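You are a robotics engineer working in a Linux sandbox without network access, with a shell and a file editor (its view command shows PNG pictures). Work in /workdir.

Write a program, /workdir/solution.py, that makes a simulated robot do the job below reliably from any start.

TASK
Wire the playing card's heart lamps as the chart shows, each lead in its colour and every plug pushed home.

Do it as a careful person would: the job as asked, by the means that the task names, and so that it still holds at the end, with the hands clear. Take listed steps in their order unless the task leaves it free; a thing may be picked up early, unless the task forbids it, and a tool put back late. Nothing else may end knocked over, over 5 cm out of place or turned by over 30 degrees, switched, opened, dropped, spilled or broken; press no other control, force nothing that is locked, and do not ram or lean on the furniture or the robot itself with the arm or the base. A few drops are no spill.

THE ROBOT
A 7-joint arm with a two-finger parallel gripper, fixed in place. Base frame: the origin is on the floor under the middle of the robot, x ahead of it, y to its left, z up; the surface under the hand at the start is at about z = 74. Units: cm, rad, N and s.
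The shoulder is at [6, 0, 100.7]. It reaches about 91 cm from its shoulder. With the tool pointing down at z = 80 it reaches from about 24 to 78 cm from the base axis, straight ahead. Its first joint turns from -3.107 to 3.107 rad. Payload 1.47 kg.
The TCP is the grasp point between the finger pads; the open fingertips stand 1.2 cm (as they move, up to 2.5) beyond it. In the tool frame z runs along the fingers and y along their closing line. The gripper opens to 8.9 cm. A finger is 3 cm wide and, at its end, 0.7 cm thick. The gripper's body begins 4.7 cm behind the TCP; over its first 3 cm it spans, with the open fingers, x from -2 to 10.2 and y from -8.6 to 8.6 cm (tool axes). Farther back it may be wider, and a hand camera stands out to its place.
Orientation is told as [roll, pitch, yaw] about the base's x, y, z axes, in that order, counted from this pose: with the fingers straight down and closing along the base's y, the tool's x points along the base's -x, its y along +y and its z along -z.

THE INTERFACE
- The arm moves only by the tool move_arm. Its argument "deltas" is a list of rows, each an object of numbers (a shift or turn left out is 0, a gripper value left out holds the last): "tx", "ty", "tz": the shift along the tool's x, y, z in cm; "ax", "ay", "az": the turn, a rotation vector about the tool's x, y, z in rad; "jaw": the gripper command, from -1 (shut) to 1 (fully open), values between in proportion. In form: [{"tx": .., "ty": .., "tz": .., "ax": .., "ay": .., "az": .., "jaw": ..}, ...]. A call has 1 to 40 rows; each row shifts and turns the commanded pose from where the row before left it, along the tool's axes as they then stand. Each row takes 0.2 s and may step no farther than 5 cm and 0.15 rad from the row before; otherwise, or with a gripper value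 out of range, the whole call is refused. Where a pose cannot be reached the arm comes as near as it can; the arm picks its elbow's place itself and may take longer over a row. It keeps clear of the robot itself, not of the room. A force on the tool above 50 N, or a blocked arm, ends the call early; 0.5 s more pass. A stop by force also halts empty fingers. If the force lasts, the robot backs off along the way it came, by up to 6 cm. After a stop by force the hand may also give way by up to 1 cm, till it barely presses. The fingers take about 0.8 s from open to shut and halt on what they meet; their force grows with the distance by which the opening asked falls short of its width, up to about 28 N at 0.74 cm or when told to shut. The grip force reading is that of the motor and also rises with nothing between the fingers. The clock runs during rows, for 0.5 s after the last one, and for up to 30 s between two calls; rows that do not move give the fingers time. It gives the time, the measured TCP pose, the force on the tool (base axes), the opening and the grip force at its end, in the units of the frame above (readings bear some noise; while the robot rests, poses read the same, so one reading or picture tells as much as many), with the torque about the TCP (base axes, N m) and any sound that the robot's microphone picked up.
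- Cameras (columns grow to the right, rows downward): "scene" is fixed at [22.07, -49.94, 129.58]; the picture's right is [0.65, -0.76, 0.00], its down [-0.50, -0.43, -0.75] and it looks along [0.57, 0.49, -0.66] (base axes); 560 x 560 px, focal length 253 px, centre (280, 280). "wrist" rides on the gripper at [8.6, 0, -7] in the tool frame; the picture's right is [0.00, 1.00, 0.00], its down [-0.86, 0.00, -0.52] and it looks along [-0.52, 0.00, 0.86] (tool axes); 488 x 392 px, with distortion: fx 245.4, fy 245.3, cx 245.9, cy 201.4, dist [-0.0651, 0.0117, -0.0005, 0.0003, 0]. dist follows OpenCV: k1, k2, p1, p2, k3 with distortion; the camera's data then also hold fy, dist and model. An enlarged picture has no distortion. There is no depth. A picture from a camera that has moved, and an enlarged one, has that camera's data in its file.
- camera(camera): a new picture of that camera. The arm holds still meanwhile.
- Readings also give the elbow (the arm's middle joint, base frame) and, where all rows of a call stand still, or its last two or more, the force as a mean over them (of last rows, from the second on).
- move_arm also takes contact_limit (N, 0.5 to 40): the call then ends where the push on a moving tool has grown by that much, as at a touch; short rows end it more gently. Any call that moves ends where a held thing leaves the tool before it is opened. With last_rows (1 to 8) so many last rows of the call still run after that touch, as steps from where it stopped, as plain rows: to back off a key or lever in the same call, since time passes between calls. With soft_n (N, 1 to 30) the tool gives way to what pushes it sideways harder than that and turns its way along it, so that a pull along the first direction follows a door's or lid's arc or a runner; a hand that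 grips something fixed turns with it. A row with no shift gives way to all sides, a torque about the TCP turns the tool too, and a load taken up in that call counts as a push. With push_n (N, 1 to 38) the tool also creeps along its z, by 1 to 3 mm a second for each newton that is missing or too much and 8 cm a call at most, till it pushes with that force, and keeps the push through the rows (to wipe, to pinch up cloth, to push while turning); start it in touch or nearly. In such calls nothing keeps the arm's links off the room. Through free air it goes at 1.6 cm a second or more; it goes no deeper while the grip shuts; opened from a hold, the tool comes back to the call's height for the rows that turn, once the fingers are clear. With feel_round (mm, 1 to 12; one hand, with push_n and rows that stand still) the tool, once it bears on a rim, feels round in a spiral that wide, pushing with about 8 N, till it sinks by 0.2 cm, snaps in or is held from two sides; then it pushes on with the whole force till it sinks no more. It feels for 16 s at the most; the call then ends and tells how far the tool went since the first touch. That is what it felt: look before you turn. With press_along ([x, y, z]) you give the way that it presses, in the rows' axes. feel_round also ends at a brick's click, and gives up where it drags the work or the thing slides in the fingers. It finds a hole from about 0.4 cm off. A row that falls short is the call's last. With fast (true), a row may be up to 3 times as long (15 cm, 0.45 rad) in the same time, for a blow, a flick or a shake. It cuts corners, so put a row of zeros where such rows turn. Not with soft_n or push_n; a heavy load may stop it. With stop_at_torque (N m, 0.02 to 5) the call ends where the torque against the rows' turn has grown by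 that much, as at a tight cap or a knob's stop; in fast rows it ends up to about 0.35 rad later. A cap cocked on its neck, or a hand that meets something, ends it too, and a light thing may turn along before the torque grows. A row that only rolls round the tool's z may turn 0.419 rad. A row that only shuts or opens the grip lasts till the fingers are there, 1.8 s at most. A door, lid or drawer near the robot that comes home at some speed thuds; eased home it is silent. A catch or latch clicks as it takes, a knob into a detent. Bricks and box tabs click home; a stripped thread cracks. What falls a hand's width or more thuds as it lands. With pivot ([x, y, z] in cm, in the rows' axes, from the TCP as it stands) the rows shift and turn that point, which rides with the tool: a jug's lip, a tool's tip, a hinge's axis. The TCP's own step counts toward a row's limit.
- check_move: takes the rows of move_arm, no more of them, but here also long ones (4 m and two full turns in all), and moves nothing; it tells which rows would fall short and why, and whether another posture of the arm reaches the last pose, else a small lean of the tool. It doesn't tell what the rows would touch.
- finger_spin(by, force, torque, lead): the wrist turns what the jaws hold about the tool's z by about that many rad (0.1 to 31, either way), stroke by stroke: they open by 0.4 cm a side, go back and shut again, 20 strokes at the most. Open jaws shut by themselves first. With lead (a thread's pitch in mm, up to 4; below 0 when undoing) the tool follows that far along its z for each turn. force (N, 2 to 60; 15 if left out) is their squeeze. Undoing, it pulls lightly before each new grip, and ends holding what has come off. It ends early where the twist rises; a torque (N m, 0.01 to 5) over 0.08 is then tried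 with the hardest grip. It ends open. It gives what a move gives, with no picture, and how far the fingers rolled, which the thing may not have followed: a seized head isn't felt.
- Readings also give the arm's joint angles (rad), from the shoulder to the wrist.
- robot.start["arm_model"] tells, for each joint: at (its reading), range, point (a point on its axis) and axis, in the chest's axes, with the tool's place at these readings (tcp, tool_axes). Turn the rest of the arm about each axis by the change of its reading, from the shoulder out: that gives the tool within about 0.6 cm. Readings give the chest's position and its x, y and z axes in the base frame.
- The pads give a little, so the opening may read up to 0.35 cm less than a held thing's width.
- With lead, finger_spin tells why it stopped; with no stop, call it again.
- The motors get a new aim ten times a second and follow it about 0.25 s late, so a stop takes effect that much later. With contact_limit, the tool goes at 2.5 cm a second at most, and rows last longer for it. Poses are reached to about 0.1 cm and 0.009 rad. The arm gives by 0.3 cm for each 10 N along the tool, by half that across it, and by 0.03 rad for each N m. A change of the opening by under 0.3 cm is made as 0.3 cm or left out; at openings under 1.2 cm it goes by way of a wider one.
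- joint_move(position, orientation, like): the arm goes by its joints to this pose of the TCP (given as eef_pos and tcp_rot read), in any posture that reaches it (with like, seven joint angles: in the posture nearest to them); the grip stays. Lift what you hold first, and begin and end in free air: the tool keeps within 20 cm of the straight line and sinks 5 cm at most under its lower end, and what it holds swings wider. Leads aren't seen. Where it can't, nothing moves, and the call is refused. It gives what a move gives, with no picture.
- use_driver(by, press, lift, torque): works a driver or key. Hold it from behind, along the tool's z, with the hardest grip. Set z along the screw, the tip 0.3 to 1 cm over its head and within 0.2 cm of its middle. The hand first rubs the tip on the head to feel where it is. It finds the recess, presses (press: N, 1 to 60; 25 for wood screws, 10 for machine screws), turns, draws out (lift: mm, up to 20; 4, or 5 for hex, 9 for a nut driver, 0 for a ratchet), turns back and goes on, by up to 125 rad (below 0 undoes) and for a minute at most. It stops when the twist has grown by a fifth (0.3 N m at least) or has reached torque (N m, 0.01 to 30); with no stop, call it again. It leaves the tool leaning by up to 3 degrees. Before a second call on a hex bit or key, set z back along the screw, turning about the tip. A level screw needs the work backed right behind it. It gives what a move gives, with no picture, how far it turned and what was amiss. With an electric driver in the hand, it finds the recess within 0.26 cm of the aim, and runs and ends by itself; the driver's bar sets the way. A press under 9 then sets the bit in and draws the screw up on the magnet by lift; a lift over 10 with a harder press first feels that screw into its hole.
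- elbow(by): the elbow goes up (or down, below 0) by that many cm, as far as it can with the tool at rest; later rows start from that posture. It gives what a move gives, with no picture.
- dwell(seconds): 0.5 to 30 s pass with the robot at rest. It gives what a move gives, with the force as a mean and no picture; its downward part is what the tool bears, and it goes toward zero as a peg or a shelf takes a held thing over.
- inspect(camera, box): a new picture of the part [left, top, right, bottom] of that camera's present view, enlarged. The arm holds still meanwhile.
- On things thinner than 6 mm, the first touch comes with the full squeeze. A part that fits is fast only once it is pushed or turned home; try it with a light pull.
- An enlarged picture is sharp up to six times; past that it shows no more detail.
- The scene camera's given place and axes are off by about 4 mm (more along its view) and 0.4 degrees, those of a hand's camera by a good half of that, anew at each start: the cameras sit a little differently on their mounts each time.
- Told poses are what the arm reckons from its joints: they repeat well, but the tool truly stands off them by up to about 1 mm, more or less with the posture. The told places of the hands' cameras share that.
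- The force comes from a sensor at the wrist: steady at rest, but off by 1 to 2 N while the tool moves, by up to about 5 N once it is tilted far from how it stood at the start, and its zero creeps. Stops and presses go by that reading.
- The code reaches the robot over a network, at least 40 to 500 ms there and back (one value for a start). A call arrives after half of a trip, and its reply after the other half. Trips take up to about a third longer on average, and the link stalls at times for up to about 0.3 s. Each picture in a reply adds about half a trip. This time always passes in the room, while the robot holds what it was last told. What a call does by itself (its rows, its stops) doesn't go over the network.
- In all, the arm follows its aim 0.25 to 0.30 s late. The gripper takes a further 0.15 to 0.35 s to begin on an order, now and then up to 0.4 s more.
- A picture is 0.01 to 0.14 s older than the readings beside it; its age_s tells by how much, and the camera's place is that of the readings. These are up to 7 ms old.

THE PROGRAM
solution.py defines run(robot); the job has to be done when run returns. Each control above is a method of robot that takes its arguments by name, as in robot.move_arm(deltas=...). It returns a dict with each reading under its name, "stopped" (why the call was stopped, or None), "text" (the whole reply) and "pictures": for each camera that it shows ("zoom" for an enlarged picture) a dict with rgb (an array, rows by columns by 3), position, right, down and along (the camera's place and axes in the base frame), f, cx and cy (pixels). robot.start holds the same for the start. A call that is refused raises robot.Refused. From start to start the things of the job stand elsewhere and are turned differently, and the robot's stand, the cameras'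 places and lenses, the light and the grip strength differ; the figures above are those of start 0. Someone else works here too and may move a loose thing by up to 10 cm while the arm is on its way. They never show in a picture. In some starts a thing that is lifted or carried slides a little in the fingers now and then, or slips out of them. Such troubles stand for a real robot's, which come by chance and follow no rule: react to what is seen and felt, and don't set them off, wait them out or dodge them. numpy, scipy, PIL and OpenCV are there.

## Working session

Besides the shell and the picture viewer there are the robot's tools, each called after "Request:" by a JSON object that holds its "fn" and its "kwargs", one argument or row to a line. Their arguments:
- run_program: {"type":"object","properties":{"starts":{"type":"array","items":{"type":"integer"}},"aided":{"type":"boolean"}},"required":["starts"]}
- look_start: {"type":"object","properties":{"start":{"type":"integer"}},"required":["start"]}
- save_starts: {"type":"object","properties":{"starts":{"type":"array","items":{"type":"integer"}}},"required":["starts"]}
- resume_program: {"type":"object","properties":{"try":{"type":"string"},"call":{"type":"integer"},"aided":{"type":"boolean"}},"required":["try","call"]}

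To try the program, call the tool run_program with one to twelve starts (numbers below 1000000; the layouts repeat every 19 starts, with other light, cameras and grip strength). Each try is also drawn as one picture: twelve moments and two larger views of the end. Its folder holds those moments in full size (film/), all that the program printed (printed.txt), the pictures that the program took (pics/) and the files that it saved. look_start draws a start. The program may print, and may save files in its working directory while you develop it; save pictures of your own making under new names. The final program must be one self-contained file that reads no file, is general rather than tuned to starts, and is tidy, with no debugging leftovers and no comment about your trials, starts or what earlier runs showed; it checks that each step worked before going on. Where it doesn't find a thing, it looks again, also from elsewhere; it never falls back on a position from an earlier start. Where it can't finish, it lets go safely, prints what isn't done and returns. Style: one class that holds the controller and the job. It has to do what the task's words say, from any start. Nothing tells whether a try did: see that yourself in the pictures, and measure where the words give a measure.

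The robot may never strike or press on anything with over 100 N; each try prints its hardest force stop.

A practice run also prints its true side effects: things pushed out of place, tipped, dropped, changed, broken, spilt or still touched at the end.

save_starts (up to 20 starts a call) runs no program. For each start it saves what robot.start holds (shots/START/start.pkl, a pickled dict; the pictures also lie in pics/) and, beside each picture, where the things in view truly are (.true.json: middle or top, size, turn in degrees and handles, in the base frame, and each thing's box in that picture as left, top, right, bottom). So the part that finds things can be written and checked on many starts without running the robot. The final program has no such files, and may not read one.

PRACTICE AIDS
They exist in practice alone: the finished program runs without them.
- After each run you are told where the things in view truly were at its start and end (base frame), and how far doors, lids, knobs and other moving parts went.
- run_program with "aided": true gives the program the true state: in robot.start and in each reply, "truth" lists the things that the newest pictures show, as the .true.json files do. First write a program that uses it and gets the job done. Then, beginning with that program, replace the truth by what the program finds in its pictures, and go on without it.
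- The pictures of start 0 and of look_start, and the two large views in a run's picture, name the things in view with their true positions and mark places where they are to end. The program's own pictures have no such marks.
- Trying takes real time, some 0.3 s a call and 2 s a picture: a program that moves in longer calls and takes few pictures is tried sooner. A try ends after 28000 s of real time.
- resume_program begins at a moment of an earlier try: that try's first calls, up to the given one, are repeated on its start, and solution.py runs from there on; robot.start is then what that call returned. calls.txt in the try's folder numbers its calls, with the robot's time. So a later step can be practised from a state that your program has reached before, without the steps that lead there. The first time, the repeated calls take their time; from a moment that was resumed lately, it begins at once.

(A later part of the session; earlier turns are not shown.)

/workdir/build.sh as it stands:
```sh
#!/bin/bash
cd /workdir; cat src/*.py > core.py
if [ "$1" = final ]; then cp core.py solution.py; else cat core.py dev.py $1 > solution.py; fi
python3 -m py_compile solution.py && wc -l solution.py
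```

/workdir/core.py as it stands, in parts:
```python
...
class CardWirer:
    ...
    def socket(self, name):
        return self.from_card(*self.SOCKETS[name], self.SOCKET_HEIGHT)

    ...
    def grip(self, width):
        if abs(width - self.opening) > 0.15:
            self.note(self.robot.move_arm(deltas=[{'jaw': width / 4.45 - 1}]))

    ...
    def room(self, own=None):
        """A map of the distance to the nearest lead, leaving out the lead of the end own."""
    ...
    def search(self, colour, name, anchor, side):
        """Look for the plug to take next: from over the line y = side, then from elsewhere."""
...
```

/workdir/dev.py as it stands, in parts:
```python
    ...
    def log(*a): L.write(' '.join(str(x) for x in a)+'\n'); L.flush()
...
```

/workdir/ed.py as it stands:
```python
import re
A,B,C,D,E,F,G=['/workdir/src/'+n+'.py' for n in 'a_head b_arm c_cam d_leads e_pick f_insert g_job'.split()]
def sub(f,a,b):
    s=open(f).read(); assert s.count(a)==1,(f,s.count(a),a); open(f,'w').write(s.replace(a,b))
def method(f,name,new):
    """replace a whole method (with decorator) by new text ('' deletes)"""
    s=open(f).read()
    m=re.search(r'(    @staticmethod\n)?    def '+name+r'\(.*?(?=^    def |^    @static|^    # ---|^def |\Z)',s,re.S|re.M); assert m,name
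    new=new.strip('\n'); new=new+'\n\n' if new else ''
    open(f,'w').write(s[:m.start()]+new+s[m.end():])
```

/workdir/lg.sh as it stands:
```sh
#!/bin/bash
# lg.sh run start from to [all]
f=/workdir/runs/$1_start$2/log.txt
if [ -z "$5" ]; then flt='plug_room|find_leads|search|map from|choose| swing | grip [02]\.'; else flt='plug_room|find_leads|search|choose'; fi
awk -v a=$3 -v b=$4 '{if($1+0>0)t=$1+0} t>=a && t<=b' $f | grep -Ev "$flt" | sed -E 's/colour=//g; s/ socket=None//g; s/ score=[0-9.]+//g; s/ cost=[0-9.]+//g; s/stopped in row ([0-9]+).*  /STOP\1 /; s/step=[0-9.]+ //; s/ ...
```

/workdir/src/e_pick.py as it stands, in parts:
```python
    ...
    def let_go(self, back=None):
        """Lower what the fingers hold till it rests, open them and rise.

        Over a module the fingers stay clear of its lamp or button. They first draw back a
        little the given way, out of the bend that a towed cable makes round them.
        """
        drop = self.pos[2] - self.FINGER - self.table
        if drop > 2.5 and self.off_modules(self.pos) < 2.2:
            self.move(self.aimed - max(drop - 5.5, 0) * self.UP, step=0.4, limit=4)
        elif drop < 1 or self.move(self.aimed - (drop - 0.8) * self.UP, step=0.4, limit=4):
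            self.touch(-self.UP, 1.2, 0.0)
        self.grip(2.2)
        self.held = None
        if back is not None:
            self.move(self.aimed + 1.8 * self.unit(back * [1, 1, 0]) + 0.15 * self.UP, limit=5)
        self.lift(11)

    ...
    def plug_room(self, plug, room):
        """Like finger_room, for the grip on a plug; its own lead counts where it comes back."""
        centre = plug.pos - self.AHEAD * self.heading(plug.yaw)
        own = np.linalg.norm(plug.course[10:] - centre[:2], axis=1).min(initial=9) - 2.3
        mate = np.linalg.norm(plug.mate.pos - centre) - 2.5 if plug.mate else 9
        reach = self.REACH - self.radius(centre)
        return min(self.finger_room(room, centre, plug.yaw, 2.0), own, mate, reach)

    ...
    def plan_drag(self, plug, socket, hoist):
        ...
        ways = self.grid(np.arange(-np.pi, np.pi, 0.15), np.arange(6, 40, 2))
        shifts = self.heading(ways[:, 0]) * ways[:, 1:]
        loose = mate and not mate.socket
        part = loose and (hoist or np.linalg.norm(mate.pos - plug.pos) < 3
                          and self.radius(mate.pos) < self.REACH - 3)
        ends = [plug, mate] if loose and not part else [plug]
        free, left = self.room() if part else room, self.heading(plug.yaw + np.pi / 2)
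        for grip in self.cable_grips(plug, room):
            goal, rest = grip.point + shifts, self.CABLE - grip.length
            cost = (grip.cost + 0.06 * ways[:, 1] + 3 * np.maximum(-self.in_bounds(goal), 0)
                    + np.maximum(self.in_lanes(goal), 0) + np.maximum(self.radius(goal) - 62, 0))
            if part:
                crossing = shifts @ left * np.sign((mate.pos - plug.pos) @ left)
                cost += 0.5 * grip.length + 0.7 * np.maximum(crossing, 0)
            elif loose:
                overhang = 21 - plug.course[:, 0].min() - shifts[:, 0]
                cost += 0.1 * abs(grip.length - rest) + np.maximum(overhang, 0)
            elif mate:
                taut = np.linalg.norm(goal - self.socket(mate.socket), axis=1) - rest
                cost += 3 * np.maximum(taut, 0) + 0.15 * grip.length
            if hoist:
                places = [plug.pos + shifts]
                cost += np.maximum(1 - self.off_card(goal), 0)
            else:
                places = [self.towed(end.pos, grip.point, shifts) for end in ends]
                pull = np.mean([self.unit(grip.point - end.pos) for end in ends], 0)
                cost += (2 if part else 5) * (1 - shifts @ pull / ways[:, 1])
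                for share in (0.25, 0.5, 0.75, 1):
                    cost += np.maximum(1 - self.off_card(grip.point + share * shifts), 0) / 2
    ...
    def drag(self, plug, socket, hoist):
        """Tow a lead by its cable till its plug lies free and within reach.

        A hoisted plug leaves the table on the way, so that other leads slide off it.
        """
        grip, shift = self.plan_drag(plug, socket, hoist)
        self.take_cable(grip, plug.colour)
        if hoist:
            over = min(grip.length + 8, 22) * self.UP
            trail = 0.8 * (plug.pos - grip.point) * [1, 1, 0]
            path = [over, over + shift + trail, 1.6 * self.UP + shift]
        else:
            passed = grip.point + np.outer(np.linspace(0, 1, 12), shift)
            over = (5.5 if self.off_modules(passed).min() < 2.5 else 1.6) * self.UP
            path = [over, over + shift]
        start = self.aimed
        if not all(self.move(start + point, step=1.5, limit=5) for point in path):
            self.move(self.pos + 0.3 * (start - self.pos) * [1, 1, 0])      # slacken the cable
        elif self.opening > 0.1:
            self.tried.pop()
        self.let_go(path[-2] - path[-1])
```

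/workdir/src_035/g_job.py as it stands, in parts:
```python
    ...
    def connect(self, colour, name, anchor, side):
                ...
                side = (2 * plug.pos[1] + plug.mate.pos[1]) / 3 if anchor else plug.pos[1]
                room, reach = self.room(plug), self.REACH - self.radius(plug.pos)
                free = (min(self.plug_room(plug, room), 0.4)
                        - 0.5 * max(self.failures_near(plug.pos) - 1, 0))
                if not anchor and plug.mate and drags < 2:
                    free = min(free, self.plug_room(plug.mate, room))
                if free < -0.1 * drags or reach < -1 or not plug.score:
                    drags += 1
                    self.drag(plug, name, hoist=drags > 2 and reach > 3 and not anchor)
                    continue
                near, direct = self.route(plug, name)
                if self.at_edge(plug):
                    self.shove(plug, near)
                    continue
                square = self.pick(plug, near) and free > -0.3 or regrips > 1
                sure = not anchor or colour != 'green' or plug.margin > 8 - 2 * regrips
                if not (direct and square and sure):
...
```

View /workdir/tmp/m.png

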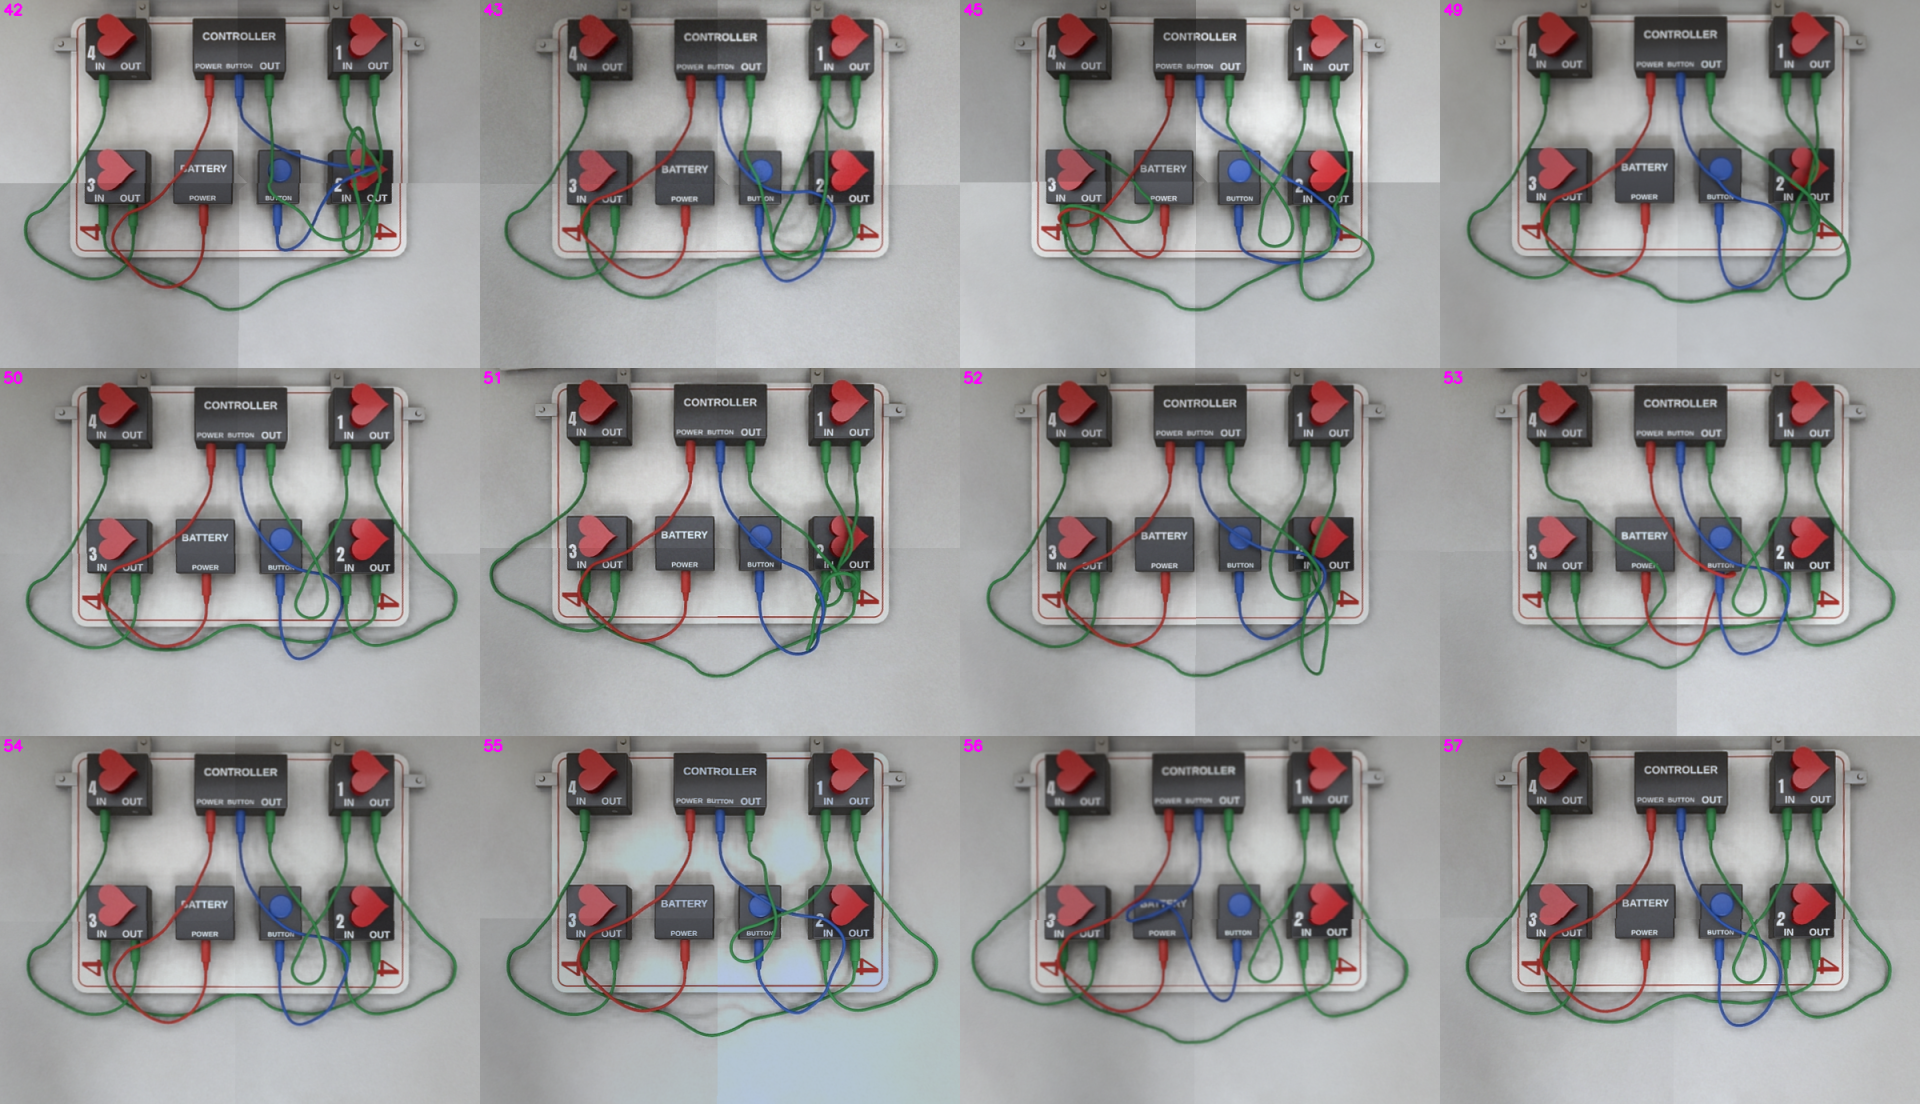

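```bash
cd /workdir && grep -nE "map from|plan_drag|>drag|>pick|!|>set_down|>connect|plug_room|choose" runs/036_start43/log.txt | awk '/>connect green 1 OUT/{f=1} />connect red/{f=0} f' | cut -c1-250 | grep -v plug_room | head -110
```

```text
435:499 >connect green 1 OUT 2 IN -41.469
440:   map from pics [88, 89, 90, 91]
442:503     choose green 1 OUT 2 IN False -> {colour=green pos=[41.2, -41.86, 74.4] yaw=1.152 score=0.783 socket=None mate=[54.84, -18.85, 74.4] margin=9.757}
445:503   >drag {colour=green pos=[41.2, -41.86, 74.4] yaw=1.152 score=0.783 socket=None mate=[54.84, -18.85, 74.4] margin=9.757} 1 OUT
446:503     plan_drag {colour=green pos=[41.2, -41.86, 74.4] yaw=1.152 score=0.783 socket=None mate=[54.84, -18.85, 74.4] margin=9.757} 1 OUT False -> ({point=[36.74, -38.36, 74.0] yaw=1.502 lean=0.000 length=11.500 cost=0.000},[-4.46, 4.02, 0.0])
469:   map from pics [94, 95, 96, 97]
471:539     choose green 1 OUT 2 IN False -> {colour=green pos=[40.9, -40.47, 74.4] yaw=0.628 score=0.771 socket=None mate=[54.83, -18.92, 74.4] margin=9.395}
474:539   >drag {colour=green pos=[40.9, -40.47, 74.4] yaw=0.628 score=0.771 socket=None mate=[54.83, -18.92, 74.4] margin=9.395} 1 OUT
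475:539     plan_drag {colour=green pos=[40.9, -40.47, 74.4] yaw=0.628 score=0.771 socket=None mate=[54.83, -18.92, 74.4] margin=9.395} 1 OUT False -> ({point=[35.09, -38.83, 74.0] yaw=1.630 lean=0.000 length=7.500 cost=0.000},[-5.45, 2.52, 0.0])
498:   map from pics [100, 101, 102, 103]
500:574     choose green 1 OUT 2 IN False -> {colour=green pos=[36.1, -38.25, 74.4] yaw=0.524 score=0.815 socket=None mate=[54.83, -18.95, 74.4] margin=7.902}
503:574   >drag {colour=green pos=[36.1, -38.25, 74.4] yaw=0.524 score=0.815 socket=None mate=[54.83, -18.95, 74.4] margin=7.902} 1 OUT
504:574     plan_drag {colour=green pos=[36.1, -38.25, 74.4] yaw=0.524 score=0.815 socket=None mate=[54.83, -18.95, 74.4] margin=7.902} 1 OUT False -> ({point=[30.83, -34.57, 74.0] yaw=1.353 lean=0.000 length=9.500 cost=0.000},[-3.07, 5.15, 0.0])
527:   map from pics [106, 107, 108, 109]
529:611     choose green 1 OUT 2 IN False -> {colour=green pos=[37.1, -34.73, 74.4] yaw=0.000 score=0.833 socket=None mate=[54.83, -19.01, 74.4] margin=0.022}
532:611   >drag {colour=green pos=[37.1, -34.73, 74.4] yaw=0.000 score=0.833 socket=None mate=[54.83, -19.01, 74.4] margin=0.022} 1 OUT
533:611     plan_drag {colour=green pos=[37.1, -34.73, 74.4] yaw=0.000 score=0.833 socket=None mate=[54.83, -19.01, 74.4] margin=0.022} 1 OUT False -> ({point=[28.86, -30.38, 74.0] yaw=1.323 lean=0.000 length=11.500 cost=0.000},[-0.87, 9.96, 0.0])
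556:   map from pics [112, 113, 114, 115]
558:649     choose green 1 OUT 2 IN False -> {colour=green pos=[36.9, -27.09, 74.4] yaw=-0.105 score=0.792 socket=None mate=[54.83, -19.1, 74.4] margin=1.513}
561:649   >drag {colour=green pos=[36.9, -27.09, 74.4] yaw=-0.105 score=0.792 socket=None mate=[54.83, -19.1, 74.4] margin=1.513} 1 OUT
562:649     plan_drag {colour=green pos=[36.9, -27.09, 74.4] yaw=-0.105 score=0.792 socket=None mate=[54.83, -19.1, 74.4] margin=1.513} 1 OUT False -> ({point=[28.95, -21.91, 74.0] yaw=1.257 lean=0.000 length=11.500 cost=0.000},[0.62, 9.98, 0.0])
585:   map from pics [118, 119, 120, 121]
587:688     choose green 1 OUT 2 IN False -> {colour=green pos=[34.6, -18.32, 74.4] yaw=0.314 score=0.774 socket=None mate=[54.83, -19.28, 74.4] margin=8.047}
590:688   >drag {colour=green pos=[34.6, -18.32, 74.4] yaw=0.314 score=0.774 socket=None mate=[54.83, -19.28, 74.4] margin=8.047} 1 OUT
591:688     plan_drag {colour=green pos=[34.6, -18.32, 74.4] yaw=0.314 score=0.774 socket=None mate=[54.83, -19.28, 74.4] margin=8.047} 1 OUT False -> ({point=[32.4, -11.1, 74.0] yaw=-2.415 lean=0.000 length=12.500 cost=0.000},[0.37, 5.99, 0.0])
614:   map from pics [124, 125, 126, 127]
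616:723     choose green 1 OUT 2 IN False -> {colour=green pos=[35.8, -15.77, 74.4] yaw=0.314 score=0.790 socket=None mate=[54.83, -19.5, 74.4] margin=7.452}
619:723   >drag {colour=green pos=[35.8, -15.77, 74.4] yaw=0.314 score=0.790 socket=None mate=[54.83, -19.5, 74.4] margin=7.452} 1 OUT
620:723     plan_drag {colour=green pos=[35.8, -15.77, 74.4] yaw=0.314 score=0.790 socket=None mate=[54.83, -19.5, 74.4] margin=7.452} 1 OUT False -> ({point=[32.98, -8.22, 74.0] yaw=-2.346 lean=0.000 length=12.500 cost=0.000},[2.13, 5.61, 0.0])
646:   map from pics [130, 131, 132, 133]
648:762     choose green 1 OUT 2 IN False -> {colour=green pos=[38.2, -10.59, 74.4] yaw=0.733 score=0.844 socket=None mate=[54.83, -19.56, 74.4] margin=6.829}
651:762   >drag {colour=green pos=[38.2, -10.59, 74.4] yaw=0.733 score=0.844 socket=None mate=[54.83, -19.56, 74.4] margin=6.829} 1 OUT
652:762     plan_drag {colour=green pos=[38.2, -10.59, 74.4] yaw=0.733 score=0.844 socket=None mate=[54.83, -19.56, 74.4] margin=6.829} 1 OUT False -> ({point=[32.42, -8.62, 74.0] yaw=1.460 lean=0.000 length=8.500 cost=0.639},[-0.52, 5.98, 0.0])
675:   map from pics [136, 137, 138, 139]
677:799     choose green 1 OUT 2 IN False -> {colour=green pos=[38.0, -9.07, 74.4] yaw=0.314 score=0.786 socket=None mate=[54.83, -19.69, 74.4] margin=6.267}
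680:799   >drag {colour=green pos=[38.0, -9.07, 74.4] yaw=0.314 score=0.786 socket=None mate=[54.83, -19.69, 74.4] margin=6.267} 1 OUT
681:799     plan_drag {colour=green pos=[38.0, -9.07, 74.4] yaw=0.314 score=0.786 socket=None mate=[54.83, -19.69, 74.4] margin=6.267} 1 OUT False -> ({point=[32.55, -5.51, 74.0] yaw=1.369 lean=0.000 length=7.500 cost=0.000},[-0.52, 5.98, 0.0])
704:   map from pics [142, 143, 144, 145]
706:836     choose green 1 OUT 2 IN False -> {colour=green pos=[33.2, -6.17, 74.4] yaw=3.037 score=0.563 socket=None mate=[54.84, -19.72, 74.4] margin=1.225}
710:836   >pick {colour=green pos=[33.2, -6.17, 74.4] yaw=3.037 score=0.563 socket=None mate=[54.84, -19.72, 74.4] margin=1.225} -0.116
715:842     !locate the plug is not where it was
716:842   !pick the plug is not where it was
730:   map from pics [149, 150, 151, 152]
732:852     choose green 1 OUT 2 IN False -> {colour=green pos=[33.2, -6.11, 74.4] yaw=3.037 score=0.584 socket=None mate=[54.83, -19.8, 74.4] margin=0.248}
736:852   >pick {colour=green pos=[33.2, -6.11, 74.4] yaw=3.037 score=0.584 socket=None mate=[54.83, -19.8, 74.4] margin=0.248} -0.114
741:859     !locate the plug is not where it was
742:859   !pick the plug is not where it was
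756:   map from pics [156, 157, 158, 159]
758:868     choose green 1 OUT 2 IN False -> {colour=green pos=[38.0, -6.01, 74.4] yaw=0.209 score=0.770 socket=None mate=[54.83, -19.79, 74.4] margin=7.444}
762:868   >pick {colour=green pos=[38.0, -6.01, 74.4] yaw=0.209 score=0.770 socket=None mate=[54.83, -19.79, 74.4] margin=7.444} 2.740
773:885   !pick the fingers landed on something
787:   map from pics [164, 165, 166, 167]
789:901     choose green 1 OUT 2 IN False -> {colour=green pos=[38.0, -6.07, 74.4] yaw=0.209 score=0.818 socket=None mate=[54.83, -19.8, 74.4] margin=5.936}
793:901   >pick {colour=green pos=[38.0, -6.07, 74.4] yaw=0.209 score=0.818 socket=None mate=[54.83, -19.8, 74.4] margin=5.936} 2.738
804:918   !pick the fingers landed on something
818:   map from pics [172, 173, 174, 175]
820:933     choose green 1 OUT 2 IN False -> {colour=green pos=[38.0, -6.06, 74.4] yaw=0.209 score=0.827 socket=None mate=[54.83, -19.79, 74.4] margin=6.467}
823:933   >drag {colour=green pos=[38.0, -6.06, 74.4] yaw=0.209 score=0.827 socket=None mate=[54.83, -19.79, 74.4] margin=6.467} 1 OUT
824:933     plan_drag {colour=green pos=[38.0, -6.06, 74.4] yaw=0.209 score=0.827 socket=None mate=[54.83, -19.79, 74.4] margin=6.467} 1 OUT False -> ({point=[31.99, -3.18, 74.0] yaw=1.518 lean=0.000 length=6.500 cost=0.000},[0.37, 5.99, 0.0])
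848:   map from pics [178, 179, 180, 181]
850:971     choose green 1 OUT 2 IN False -> {colour=green pos=[37.2, -4.48, 74.4] yaw=1.047 score=0.777 socket=None mate=[54.83, -19.79, 74.4] margin=16.200}
853:971   >drag {colour=green pos=[37.2, -4.48, 74.4] yaw=1.047 score=0.777 socket=None mate=[54.83, -19.79, 74.4] margin=16.200} 1 OUT
854:971     plan_drag {colour=green pos=[37.2, -4.48, 74.4] yaw=1.047 score=0.777 socket=None mate=[54.83, -19.79, 74.4] margin=16.200} 1 OUT False -> ({point=[41.11, -6.98, 74.0] yaw=2.367 lean=0.000 length=18.500 cost=0.403},[2.22, -5.57, 0.0])
877:   map from pics [184, 185, 186, 187]
879:1005     choose green 1 OUT 2 IN False -> {colour=green pos=[38.2, -4.8, 74.4] yaw=1.466 score=0.807 socket=None mate=[54.83, -19.83, 74.4] margin=30.099}
882:1005   >drag {colour=green pos=[38.2, -4.8, 74.4] yaw=1.466 score=0.807 socket=None mate=[54.83, -19.83, 74.4] margin=30.099} 1 OUT
883:1005     plan_drag {colour=green pos=[38.2, -4.8, 74.4] yaw=1.466 score=0.807 socket=None mate=[54.83, -19.83, 74.4] margin=30.099} 1 OUT False -> ({point=[35.3, -10.79, 74.0] yaw=-3.100 lean=0.000 length=5.500 cost=2.401},[-2.17, -5.59, 0.0])
906:   map from pics [190, 191, 192, 193]
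908:1039     choose green 1 OUT 2 IN False -> {colour=green pos=[35.8, -9.44, 74.4] yaw=1.571 score=0.752 socket=None mate=[54.83, -19.83, 74.4] margin=28.764}
911:1039   >drag {colour=green pos=[35.8, -9.44, 74.4] yaw=1.571 score=0.752 socket=None mate=[54.83, -19.83, 74.4] margin=28.764} 1 OUT
912:1039     plan_drag {colour=green pos=[35.8, -9.44, 74.4] yaw=1.571 score=0.752 socket=None mate=[54.83, -19.83, 74.4] margin=28.764} 1 OUT False -> ({point=[33.46, -15.65, 74.0] yaw=-3.089 lean=0.000 length=5.500 cost=0.000},[-0.42, -5.98, 0.0])
935:   map from pics [196, 197, 198, 199]
937:1072     choose green 1 OUT 2 IN False -> {colour=green pos=[36.5, -15.51, 74.4] yaw=1.361 score=0.685 socket=None mate=[54.83, -19.71, 74.4] margin=21.349}
941:1072   >pick {colour=green pos=[36.5, -15.51, 74.4] yaw=1.361 score=0.685 socket=None mate=[54.83, -19.71, 74.4] margin=21.349} 1.294
957:1092   !pick the plug sits askew in the fingers
959:1092     >set_down 1 OUT 2 IN
974:1115 !connect the green lead did not go into 1 OUT
975:1115 >connect green 1 OUT 2 IN -41.469
980:   map from pics [206, 207, 208, 209]
982:1120     choose green 1 OUT 2 IN False -> {colour=green pos=[42.5, -20.64, 74.4] yaw=0.314 score=0.887 socket=None mate=[54.83, -18.85, 74.4] margin=35.131}
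986:1120   >pick {colour=green pos=[42.5, -20.64, 74.4] yaw=0.314 score=0.887 socket=None mate=[54.83, -18.85, 74.4] margin=35.131} 2.303
```

```bash
cd /workdir && cat mv3.py; python3 mv3.py 036 4 43,green,88,89,90,91 43,green,94,95,96,97 43,green,100,101,102,103 43,green,106,107,108,109 43,green,112,113,114,115 43,green,118,119,120,121 43,green,130,131,132,133 43,green,156,157,158,159 43,green,178,179,180,181 43,green,184,185,186,187 43,green,190,191,192,193 43,green,196,197,198,199
```

```text
from off import *
ims=[]
for a in sys.argv[3:]:
    s,col,*ns=a.split(','); S=shots(sys.argv[1],s)
    for n in map(int,ns):
        w=state(S[n],int(s)); P=[getpic(d) for d in S[n:n+4]]; w.draw_map(P)
        im=show(w,w.find_leads(col),P)
        ims.append(label(np.ascontiguousarray(im[150:]),f'{s} {n}'))
sheet(ims,int(sys.argv[2]),0.6)
```

View /workdir/tmp/m.png

```text
read_image /workdir/tmp/m.png failed: ret.returncode=1, ret.stderr=b'convert: the picture is 2112x4536 pixels; each side may be at most 4096\n'
```

```bash
cd /workdir && python3 mv3.py 036 4 43,green,88,94,100,106,112,118,130,156,178,184,190,196
```

```text
(no output)
```

View /workdir/tmp/m.png

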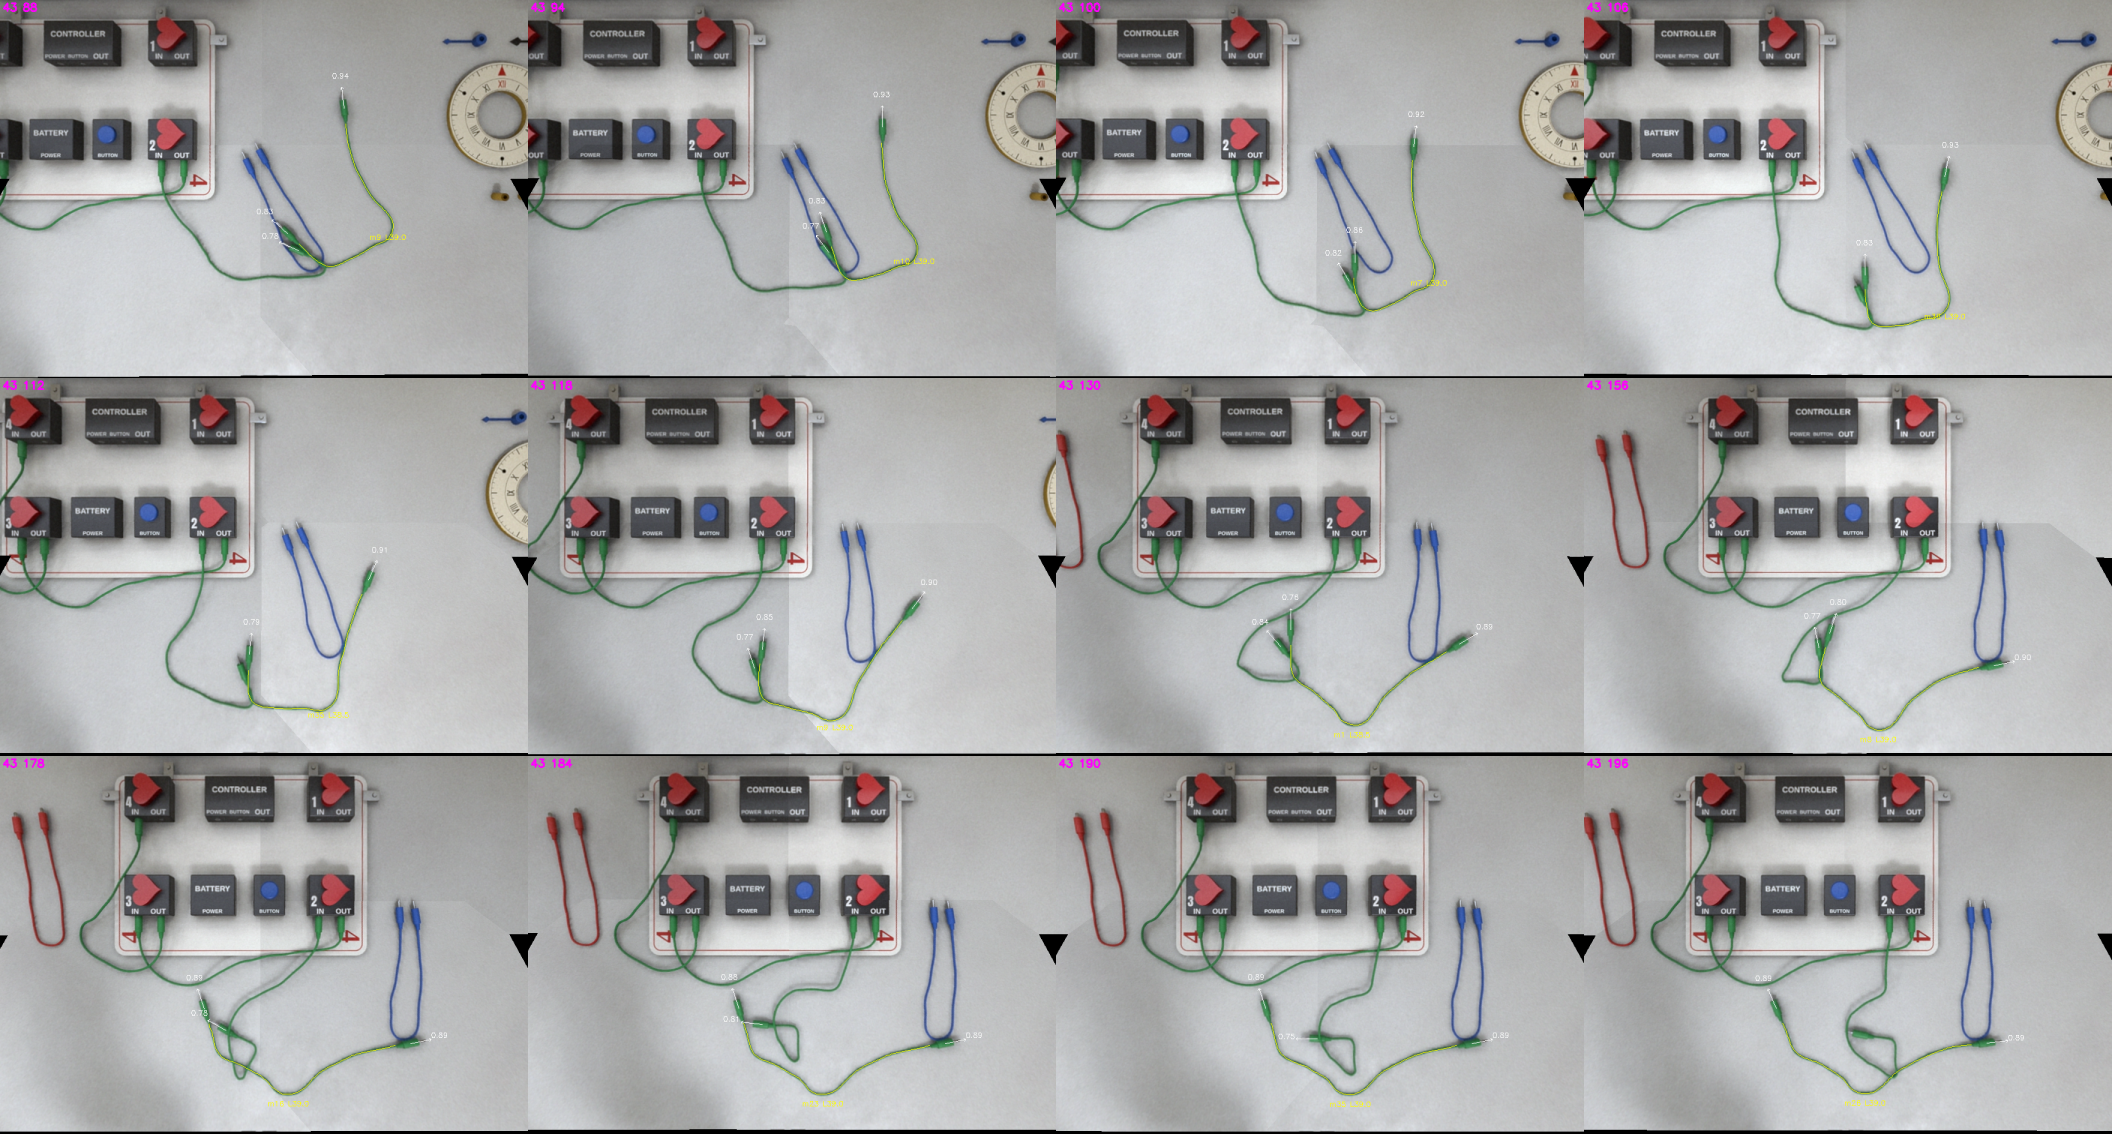

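```bash
cd /workdir && python3 - <<'EOF'
from ed import *
sub(E,'''            goal, rest = grip.point + shifts, self.CABLE - grip.length
''','''            goal, rest = grip.point + shifts, self.CABLE - grip.length
            grip.over = hoist * min(grip.length + 8, 22) * self.UP
            grip.trail = hoist * 0.8 * (plug.pos - grip.point) * [1, 1, 0]
''')
sub(E,'''                taut = np.linalg.norm(goal - self.socket(mate.socket), axis=1) - rest
                cost += 3 * np.maximum(taut, 0) + 0.15 * grip.length
''','''                taut = np.linalg.norm(goal + grip.over + grip.trail - self.socket(mate.socket),
                                      axis=1) - rest
                cost += 3 * np.maximum(taut, 0) + 0.15 * grip.length
''')
sub(E,'''            over = min(grip.length + 8, 22) * self.UP
            trail = 0.8 * (plug.pos - grip.point) * [1, 1, 0]
            path = [over, over + shift + trail, 1.6 * self.UP + shift]
''','''            rise = grip.over + bool(plug.mate and plug.mate.socket) * (shift + grip.trail) / 2
            path = [rise, grip.over + shift + grip.trail, 1.6 * self.UP + shift]
''')
sub(G,"hoist=drags > 2 and reach > 3 and not anchor)","hoist=drags > 2 and reach > 3)")
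EOF
sed -n 492,503p runs/036_start43/log.txt | cut -c1-200; grep -n "hoist" src_0*/g_job.py
```

```text
564       move [31.21, -37.12, 76.61] limit=5 -> False @ [30.5, -36.79, 76.51] F [0.0, -0.1, -0.1] o 2.18 j [-0.04, 0.41] stopped in row 1: the force on the tool changed by  #326
569       move [30.5, -36.79, 87.54] step=1.500 limit=5 -> True @ [30.43, -36.8, 87.54] F [-0.3, -0.1, 0.0] o 2.18 j [-0.06, 0.42]   #327
569   >search green 1 OUT 2 IN -33.285
570     grip 0 -> None @ [30.43, -36.8, 87.53] F [0.0, -0.1, -0.2] o 0.0 j [-0.06, 0.42]   #328
572     swing [45.43, -33.28, 112.01] <rot 3.14 -0.00> -> None @ [45.45, -33.24, 112.04] F [-0.3, -0.2, -0.2] o 0.0 j [0.09, -0.69]   #329
574     swing [51.19, -33.28, 108.3] <rot 3.14 -0.63> -> None @ [51.1, -33.31, 108.3] F [0.0, -0.2, 0.2] o 0.0 j [0.07, -1.08]   #332
   map from pics [100, 101, 102, 103]
574     find_leads green 2 IN -> ({colour=green pos=[58.5, -49.05, 74.4] yaw=-0.105 score=0.917 socket=None mate=[39.2, -39.25, 74.4] margin=7.902},{colour=green pos=[39.2, -39.25, 74.4] yaw=0.000 sco
574     choose green 1 OUT 2 IN False -> {colour=green pos=[36.1, -38.25, 74.4] yaw=0.524 score=0.815 socket=None mate=[54.83, -18.95, 74.4] margin=7.902}
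574   search -> {colour=green pos=[36.1, -38.25, 74.4] yaw=0.524 score=0.815 socket=None mate=[54.83, -18.95, 74.4] margin=7.902}
574   plug_room {colour=green pos=[36.1, -38.25, 74.4] yaw=0.524 score=0.815 socket=None mate=[54.83, -18.95, 74.4] margin=7.902} <arr> -> -0.766
574   >drag {colour=green pos=[36.1, -38.25, 74.4] yaw=0.524 score=0.815 socket=None mate=[54.83, -18.95, 74.4] margin=7.902} 1 OUT
src_027/g_job.py:97:                    self.drag(plug, name, hoist=drags > 2 and reach > 3 and not anchor)
src_035/g_job.py:101:                    self.drag(plug, name, hoist=drags > 2 and reach > 3 and not anchor)
```

```bash
cd /workdir && python3 - <<'EOF'
import re,glob,numpy as np
n=s=0;fr=[]
for f in glob.glob('runs/036_*/log.txt'):
    L=open(f).read().split('\n')
    for i,l in enumerate(L):
        if ' grip 2.200' in l and re.search(r'move \[[^\]]*\] limit=5 ->',L[i+1]):
            p0=np.array(eval(re.search(r'@ (\[.*?\])',l).group(1))); p1=np.array(eval(re.search(r'@ (\[.*?\])',L[i+1]).group(1)))
            n+=1; s+='False' in L[i+1]; fr.append((np.linalg.norm((p1-p0)[:2]),'False' in L[i+1]))
print(n,s,np.round(sorted(x for x,y in fr if y),2))
EOF
cat > xb.py <<'EOF'
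def main(w):
    w.tried=[]; name,anchor='1 OUT','2 IN'
    for k in range(3):
        plug=w.search('green',name,anchor,-33)
        free=w.plug_room(plug,w.room(plug)); print(k,plug.pos,free,plug.margin)
        if free>0: break
        w.drag(plug,name,True)
    else: w.search('green',name,anchor,-33)
EOF
python3 rs.py 036 43 100 xb.py
```

```text
89 7 [0.05 0.07 0.22 0.34 0.66 0.99 1.46]
1509 solution.py
```

Request:
{"fn": "resume_program", "kwargs": {
  "try": "036_start43",
  "call": 328
}}

```text
start 43: the program ran to its end; ended at 625 s after 29 calls; force stops 0; side effects: none; picture: runs/037_start43/film.png
truly, at the start (base frame, cm): red lead middle [60.0, 26.0, 74.2]; red plug middle [71.3, 30.2, 74.6], turned -80.0 degrees; red plug middle [72.0, 25.8, 74.6], turned -80.0 degrees; blue lead middle [52.6, -39.6, 74.2]; blue plug middle [61.6, -31.3, 74.6], turned -57.0 degrees; blue plug middle [64.0, -35.0, 74.6], turned -57.0 degrees; green lead middle [65.8, -40.9, 74.3]; green plug middle [77.3, -34.8, 74.6], turned -70.0 degrees; green plug middle [77.1, -39.6, 74.6], turned -66.0 degrees; green lead middle [59.1, -47.3, 74.3]; green plug middle [70.9, -46.1, 74.6], turned -100.0 degrees; green plug middle [71.3, -51.0, 74.6], turned -97.0 degrees; green lead middle [56.6, 16.4, 74.2]; green plug middle [67.5, 20.1, 74.6], turned -67.0 degrees; green plug middle [69.2, 16.1, 74.6], turned -67.0 degrees; green lead middle [52.9, 35.6, 74.2]
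truly, at the end (base frame, cm): red lead middle [60.0, 26.0, 74.2]; blue lead middle [45.6, -40.1, 74.2]; blue plug middle [55.6, -33.5, 74.6], turned -66.0 degrees; blue plug middle [57.2, -35.8, 74.6], turned -60.0 degrees; green lead middle [38.6, -24.3, 74.5]; green plug middle [55.2, -19.7, 76.0], turned -90.0 degrees; green plug middle [40.1, -35.9, 74.6], turned -88.0 degrees; green lead middle [42.3, -47.7, 74.2]; green plug middle [44.0, -35.1, 74.6], turned -46.0 degrees; green plug middle [58.6, -49.0, 74.6], turned -92.0 degrees; green lead middle [48.6, -5.3, 75.1]; green plug middle [55.2, -23.3, 76.0], turned -90.0 degrees; green plug middle [55.2, 9.3, 76.0], turned -89.0 degrees; green lead middle [54.7, 12.9, 75.6]; green plug middle [70.7, 9.3, 76.0], turned -90.0 degrees; green plug middle [55.2, 5.7, 76.0], turned -90.0 degrees
0 [ 39.2        -39.19871172  74.4       ] -1.0107751 5.3410951750510165
1 [ 39.5        -35.88881603  74.4       ] 0.021341503 37.986849259799214
```

```bash
cd /workdir && W=230 ./lg.sh 037 43 574 625 all | grep -vE "find_leads" | head -40; python3 mv3.py 037 2 43,green,0,6
```

```text
574 swing [51.19,-33.0,108.3] <rot 3.14 -0.63> -> None @ [51.18,-33.02,108.33] F [0.1,-0.8,0.7] o 0.0 j [0.07,-1.08] #4
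 map from pics [0,1,2,3]
574 >drag {green pos=[39.2,-39.2,74.4] yaw=0.00 mate=[54.83,-18.96,74.4] margin=5.34} 1 OUT True
574 plan_drag {green pos=[39.2,-39.2,74.4] yaw=0.00 mate=[54.83,-18.96,74.4] margin=5.34} 1 OUT True -> ({point=[30.39,-37.16,74.0] yaw=1.41 lean=0.00 length=9.50 over=[0.0,0.0,17.5] trail=[7.05,-1.63,0.0]},[2.94,5.23,0.0])
578 grip 1.90 -> None @ [51.2,-32.98,108.34] F [0.3,-0.4,0.5] o 1.89 j [0.07,-1.08] #7
581 swing [30.39,-37.16,85.54] <rot 1.41 -0.00> -> None @ [30.33,-37.19,85.55] F [-0.3,-0.6,0.0] o 1.89 j [-0.09,0.73] #8
581 find_cable <pic 4> {point=[30.39,-37.16,74.0] yaw=1.46 lean=0.00 length=9.50 over=[0.0,0.0,17.5] trail=[7.05,-1.63,0.0]} green -> None
585 move [30.39,-37.16,78.04] <rot 1.46 -0.00> limit=5 -> True @ [30.4,-37.13,77.97] F [0.1,0.0,-0.3] o 1.89 j [-0.03,0.68] #10
585 find_cable <pic 5> {point=[30.44,-37.17,74.0] yaw=1.51 lean=0.00 length=9.50 over=[0.0,0.0,17.5] trail=[7.05,-1.63,0.0]} green -> None
586 move [30.44,-37.17,77.64] <rot 1.51 -0.00> limit=5 -> True @ [30.5,-37.23,77.71] F [0.0,0.0,-0.2] o 1.89 j [-0.02,0.64] #12
589 move [30.46,-37.19,76.07] <rot 1.51 -0.01> limit=2.50 -> False @ [30.47,-37.18,76.53] F [-0.3,-0.1,0.1] o 1.89 j [-0.02,0.63] STOP11 #13
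589 touch [0,0,-1.0] 1.60 1.10 -> True @ [30.47,-37.18,76.53] F [-0.3,-0.1,0.1] o 1.89 j [-0.02,0.63] STOP11 #13
590 grip 0 -> None @ [30.47,-37.18,76.53] F [-0.3,0.0,0.0] o 0.33 j [-0.02,0.63] #14
598 move [35.47,-35.38,94.03] limit=5 -> True @ [35.45,-35.49,94.08] F [-0.1,0.0,-0.3] o 0.33 j [0,0.75] #15
601 move [40.46,-33.58,94.03] limit=5 -> True @ [40.48,-33.64,94.11] F [0.0,0.0,-0.2] o 0.33 j [0.04,0.86] #16
608 move [33.41,-31.95,78.13] limit=5 -> True @ [33.35,-31.91,78.15] F [-0.1,0.0,0.0] o 0.33 j [-0.02,0.76] #17
608 >let_go [7.05,-1.63,15.9]
609 move [33.39,-31.93,77.33] limit=4 -> True @ [33.37,-31.96,77.4] F [-0.3,0.1,-0.3] o 0.33 j [-0.02,0.76] #18
612 move [33.38,-31.94,76.16] <rot 1.51 -0.01> limit=2.50 -> False @ [33.4,-31.95,76.5] F [-0.5,-0.3,0.3] o 0.33 j [-0.02,0.76] STOP9 #19
612 touch [0,0,-1.0] 1.20 0.00 -> True @ [33.4,-31.95,76.5] F [-0.5,-0.3,0.3] o 0.33 j [-0.02,0.76] STOP9 #19
613 grip 2.20 -> None @ [33.41,-31.95,76.54] F [0.2,-0.1,0.7] o 2.18 j [-0.02,0.76] #20
614 move [35.15,-32.36,76.65] limit=5 -> True @ [35.11,-32.35,76.64] F [-0.2,0.0,-0.3] o 2.18 j [-0.02,0.79] #21
619 move [35.14,-32.35,87.55] limit=5 -> True @ [35.11,-32.4,87.52] F [-0.2,0.1,-0.2] o 2.18 j [-0.04,0.79] #22
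621 grip 0 -> None @ [35.12,-32.4,87.51] F [0.0,-0.2,-0.4] o 0.0 j [-0.04,0.79] #23
623 swing [45.43,-33.0,112.01] <rot 3.14 -0.00> -> None @ [45.47,-32.99,112.06] F [-0.3,-0.4,-0.3] o 0.0 j [0.05,-0.69] #24
625 swing [51.19,-33.0,108.3] <rot 3.14 -0.63> -> None @ [51.22,-33.05,108.32] F [0.2,-1.0,0.4] o 0.0 j [0.03,-1.08] #27
 map from pics [6,7,8,9]
real 129 s
```

View /workdir/tmp/m.png

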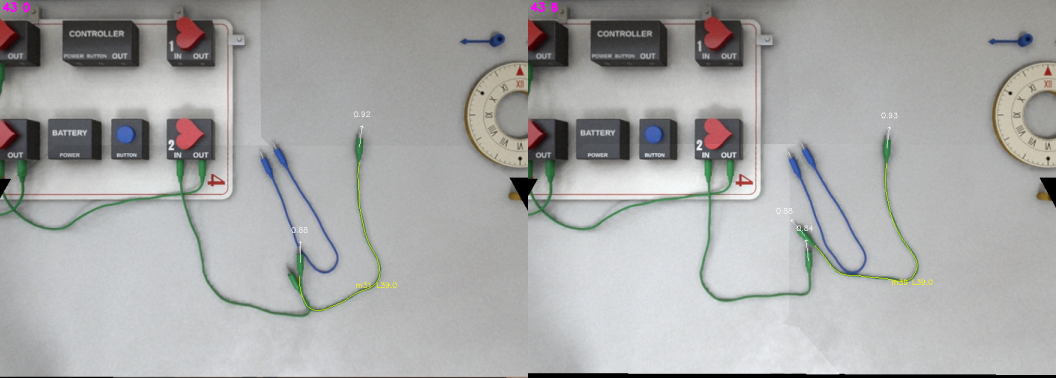

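```bash
cd /workdir && python3 - <<'EOF'
from ed import *
sub(E,'''                taut = np.linalg.norm(goal + grip.over + grip.trail - self.socket(mate.socket),
                                      axis=1) - rest
                cost += 3 * np.maximum(taut, 0) + 0.15 * grip.length
''','''                spans = np.stack([goal, goal + grip.over + grip.trail]) - self.socket(mate.socket)
                taut = np.linalg.norm(spans, axis=-1).max(0) - rest
                cost += 3 * np.maximum(taut, 0) + 0.15 * grip.length
''')
sub(E,'''            rise = grip.over + bool(plug.mate and plug.mate.socket) * (shift + grip.trail) / 2
            path = [rise, grip.over + shift + grip.trail, 1.6 * self.UP + shift]
''','''            path = [grip.over, grip.over + grip.trail + shift, 1.6 * self.UP + shift]
            if plug.mate and plug.mate.socket:
                del path[0]             # straight up, the cable might pull on the seated plug
''')
sub(E,"[1, 1, 0]) + 0.15 * self.UP, limit=5)","[1, 1, 0]) + 0.25 * self.UP, limit=5)")
EOF
awk 'length>100' src/*.py; sed -n 640,646p runs/036_start43/log.txt | cut -c1-200; python3 rs.py 036 43 130 xb.py
```

```text
754     grip 0 -> None @ [34.62, -4.29, 87.5] F [1.8, -2.0, -0.2] o 0.22 j [0.05, -0.97]   #438
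755     grip 3.000 -> None @ [34.54, -4.26, 87.49] F [-0.3, 0.2, -0.2] o 3.03 j [0.04, -0.98]   #439
757     move [38.51, -4.02, 87.56] step=1.000 limit=5 -> True @ [38.59, -4.06, 87.46] F [-0.5, 0.1, 0.0] o 3.03 j [0.06, -0.95]   #440
758     grip 0 -> None @ [38.59, -4.06, 87.47] F [-0.5, 0.0, 0.0] o 0.0 j [0.06, -0.95]   #441
760     swing [45.43, -17.01, 112.01] <rot 3.14 -0.00> -> None @ [45.44, -17.0, 112.06] F [-0.1, 0.3, -0.5] o 0.0 j [-0.03, -0.4]   #442
762     swing [51.19, -17.01, 108.3] <rot 3.14 -0.63> -> None @ [51.19, -17.04, 108.32] F [-0.3, -0.5, 0.6] o 0.0 j [0.01, -0.7]   #445
   map from pics [130, 131, 132, 133]
1510 solution.py
```

```bash
cd /workdir && W=200 ./lg.sh 036 43 735 758 all; grep -c "grip 3.000" runs/036_*/log.txt runs/032_*/log.txt | tr '\n' ' '
```

```text
735 move [32.96,-8.18,76.05] <rot -2.35 -0.01> limit=2.50 -> False @ [32.97,-8.23,76.55] F [0.0,-0.1,0.1] o 1.89 j [-0.01,-1.1] STOP11 #429
735 touch [0,0,-1.0] 1.60 1.10 -> True @ [32.97,-8.23,76.55] F [0.0,-0.1,0.1] o 1.89 j [-0.01,-1.1] STOP11 #429
737 grip 0 -> None @ [32.97,-8.23,76.55] F [-0.1,0.0,-0.1] o 0.3 j [-0.01,-1.1] #430
738 move [32.97,-8.23,78.15] limit=5 -> True @ [32.96,-8.23,78.15] F [-0.4,0.0,-0.2] o 0.3 j [-0.01,-1.09] #431
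741 move [35.1,-2.62,78.15] limit=5 -> True @ [35.13,-2.56,78.13] F [0.3,-0.8,-0.3] o 0.3 j [0.11,-0.92] #432
741 >let_go [-2.13,-5.61,0.0]
742 move [35.11,-2.6,77.35] limit=4 -> True @ [35.13,-2.58,77.4] F [0.2,-0.5,-0.2] o 0.3 j [0.11,-0.91] #433
744 move [35.12,-2.59,76.17] <rot -2.35 -0.01> limit=2.50 -> False @ [35.15,-2.58,76.5] F [0.2,-0.2,1.5] o 0.3 j [0.11,-0.91] STOP9 #434
744 touch [0,0,-1.0] 1.20 0.00 -> True @ [35.15,-2.58,76.5] F [0.2,-0.2,1.5] o 0.3 j [0.11,-0.91] STOP9 #434
746 grip 2.20 -> None @ [35.16,-2.59,76.53] F [0.1,-0.6,0.9] o 2.18 j [0.11,-0.91] #435
747 move [34.51,-4.26,76.65] limit=5 -> True @ [34.47,-4.23,76.62] F [-0.1,0.2,0.0] o 2.18 j [0.07,-0.96] #436
752 move [34.5,-4.25,87.56] limit=5 -> True @ [34.54,-4.26,87.56] F [0.2,-0.6,-0.7] o 2.18 j [0.05,-0.97] #437
754 grip 0 -> None @ [34.62,-4.29,87.5] F [1.8,-2.0,-0.2] o 0.22 j [0.05,-0.97] #438
755 grip 3.00 -> None @ [34.54,-4.26,87.49] F [-0.3,0.2,-0.2] o 3.03 j [0.04,-0.98] #439
757 move [38.51,-4.02,87.56] limit=5 -> True @ [38.59,-4.06,87.46] F [-0.5,0.1,0.0] o 3.03 j [0.06,-0.95] #440
758 grip 0 -> None @ [38.59,-4.06,87.47] F [-0.5,0.0,0.0] o 0.0 j [0.06,-0.95] #441
runs/036_start42/log.txt:0 runs/036_start43/log.txt:2 runs/036_start45/log.txt:0 runs/036_start49/log.txt:0 runs/036_start50/log.txt:0 runs/036_start51/log.txt:0 runs/036_start52/log.txt:0 runs/036_start53/log.txt:0 runs/036_start54/log.txt:0 runs/036_start55/log.txt:0 runs/036_start56/log.txt:2 runs/036_start57/log.txt:0 runs/032_start30/log.txt:0 runs/032_start36/log.txt:0 runs/032_start39/log.txt:0 runs/032_start40/log.txt:0 runs/032_start41/log.txt:0 runs/032_start42/log.txt:0 runs/032_start43/log.txt:0 runs/032_start44/log.txt:0 runs/032_start45/log.txt:0 runs/032_start46/log.txt:0 runs/032_start47/log.txt:0 runs/032_start48/log.txt:0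 
```

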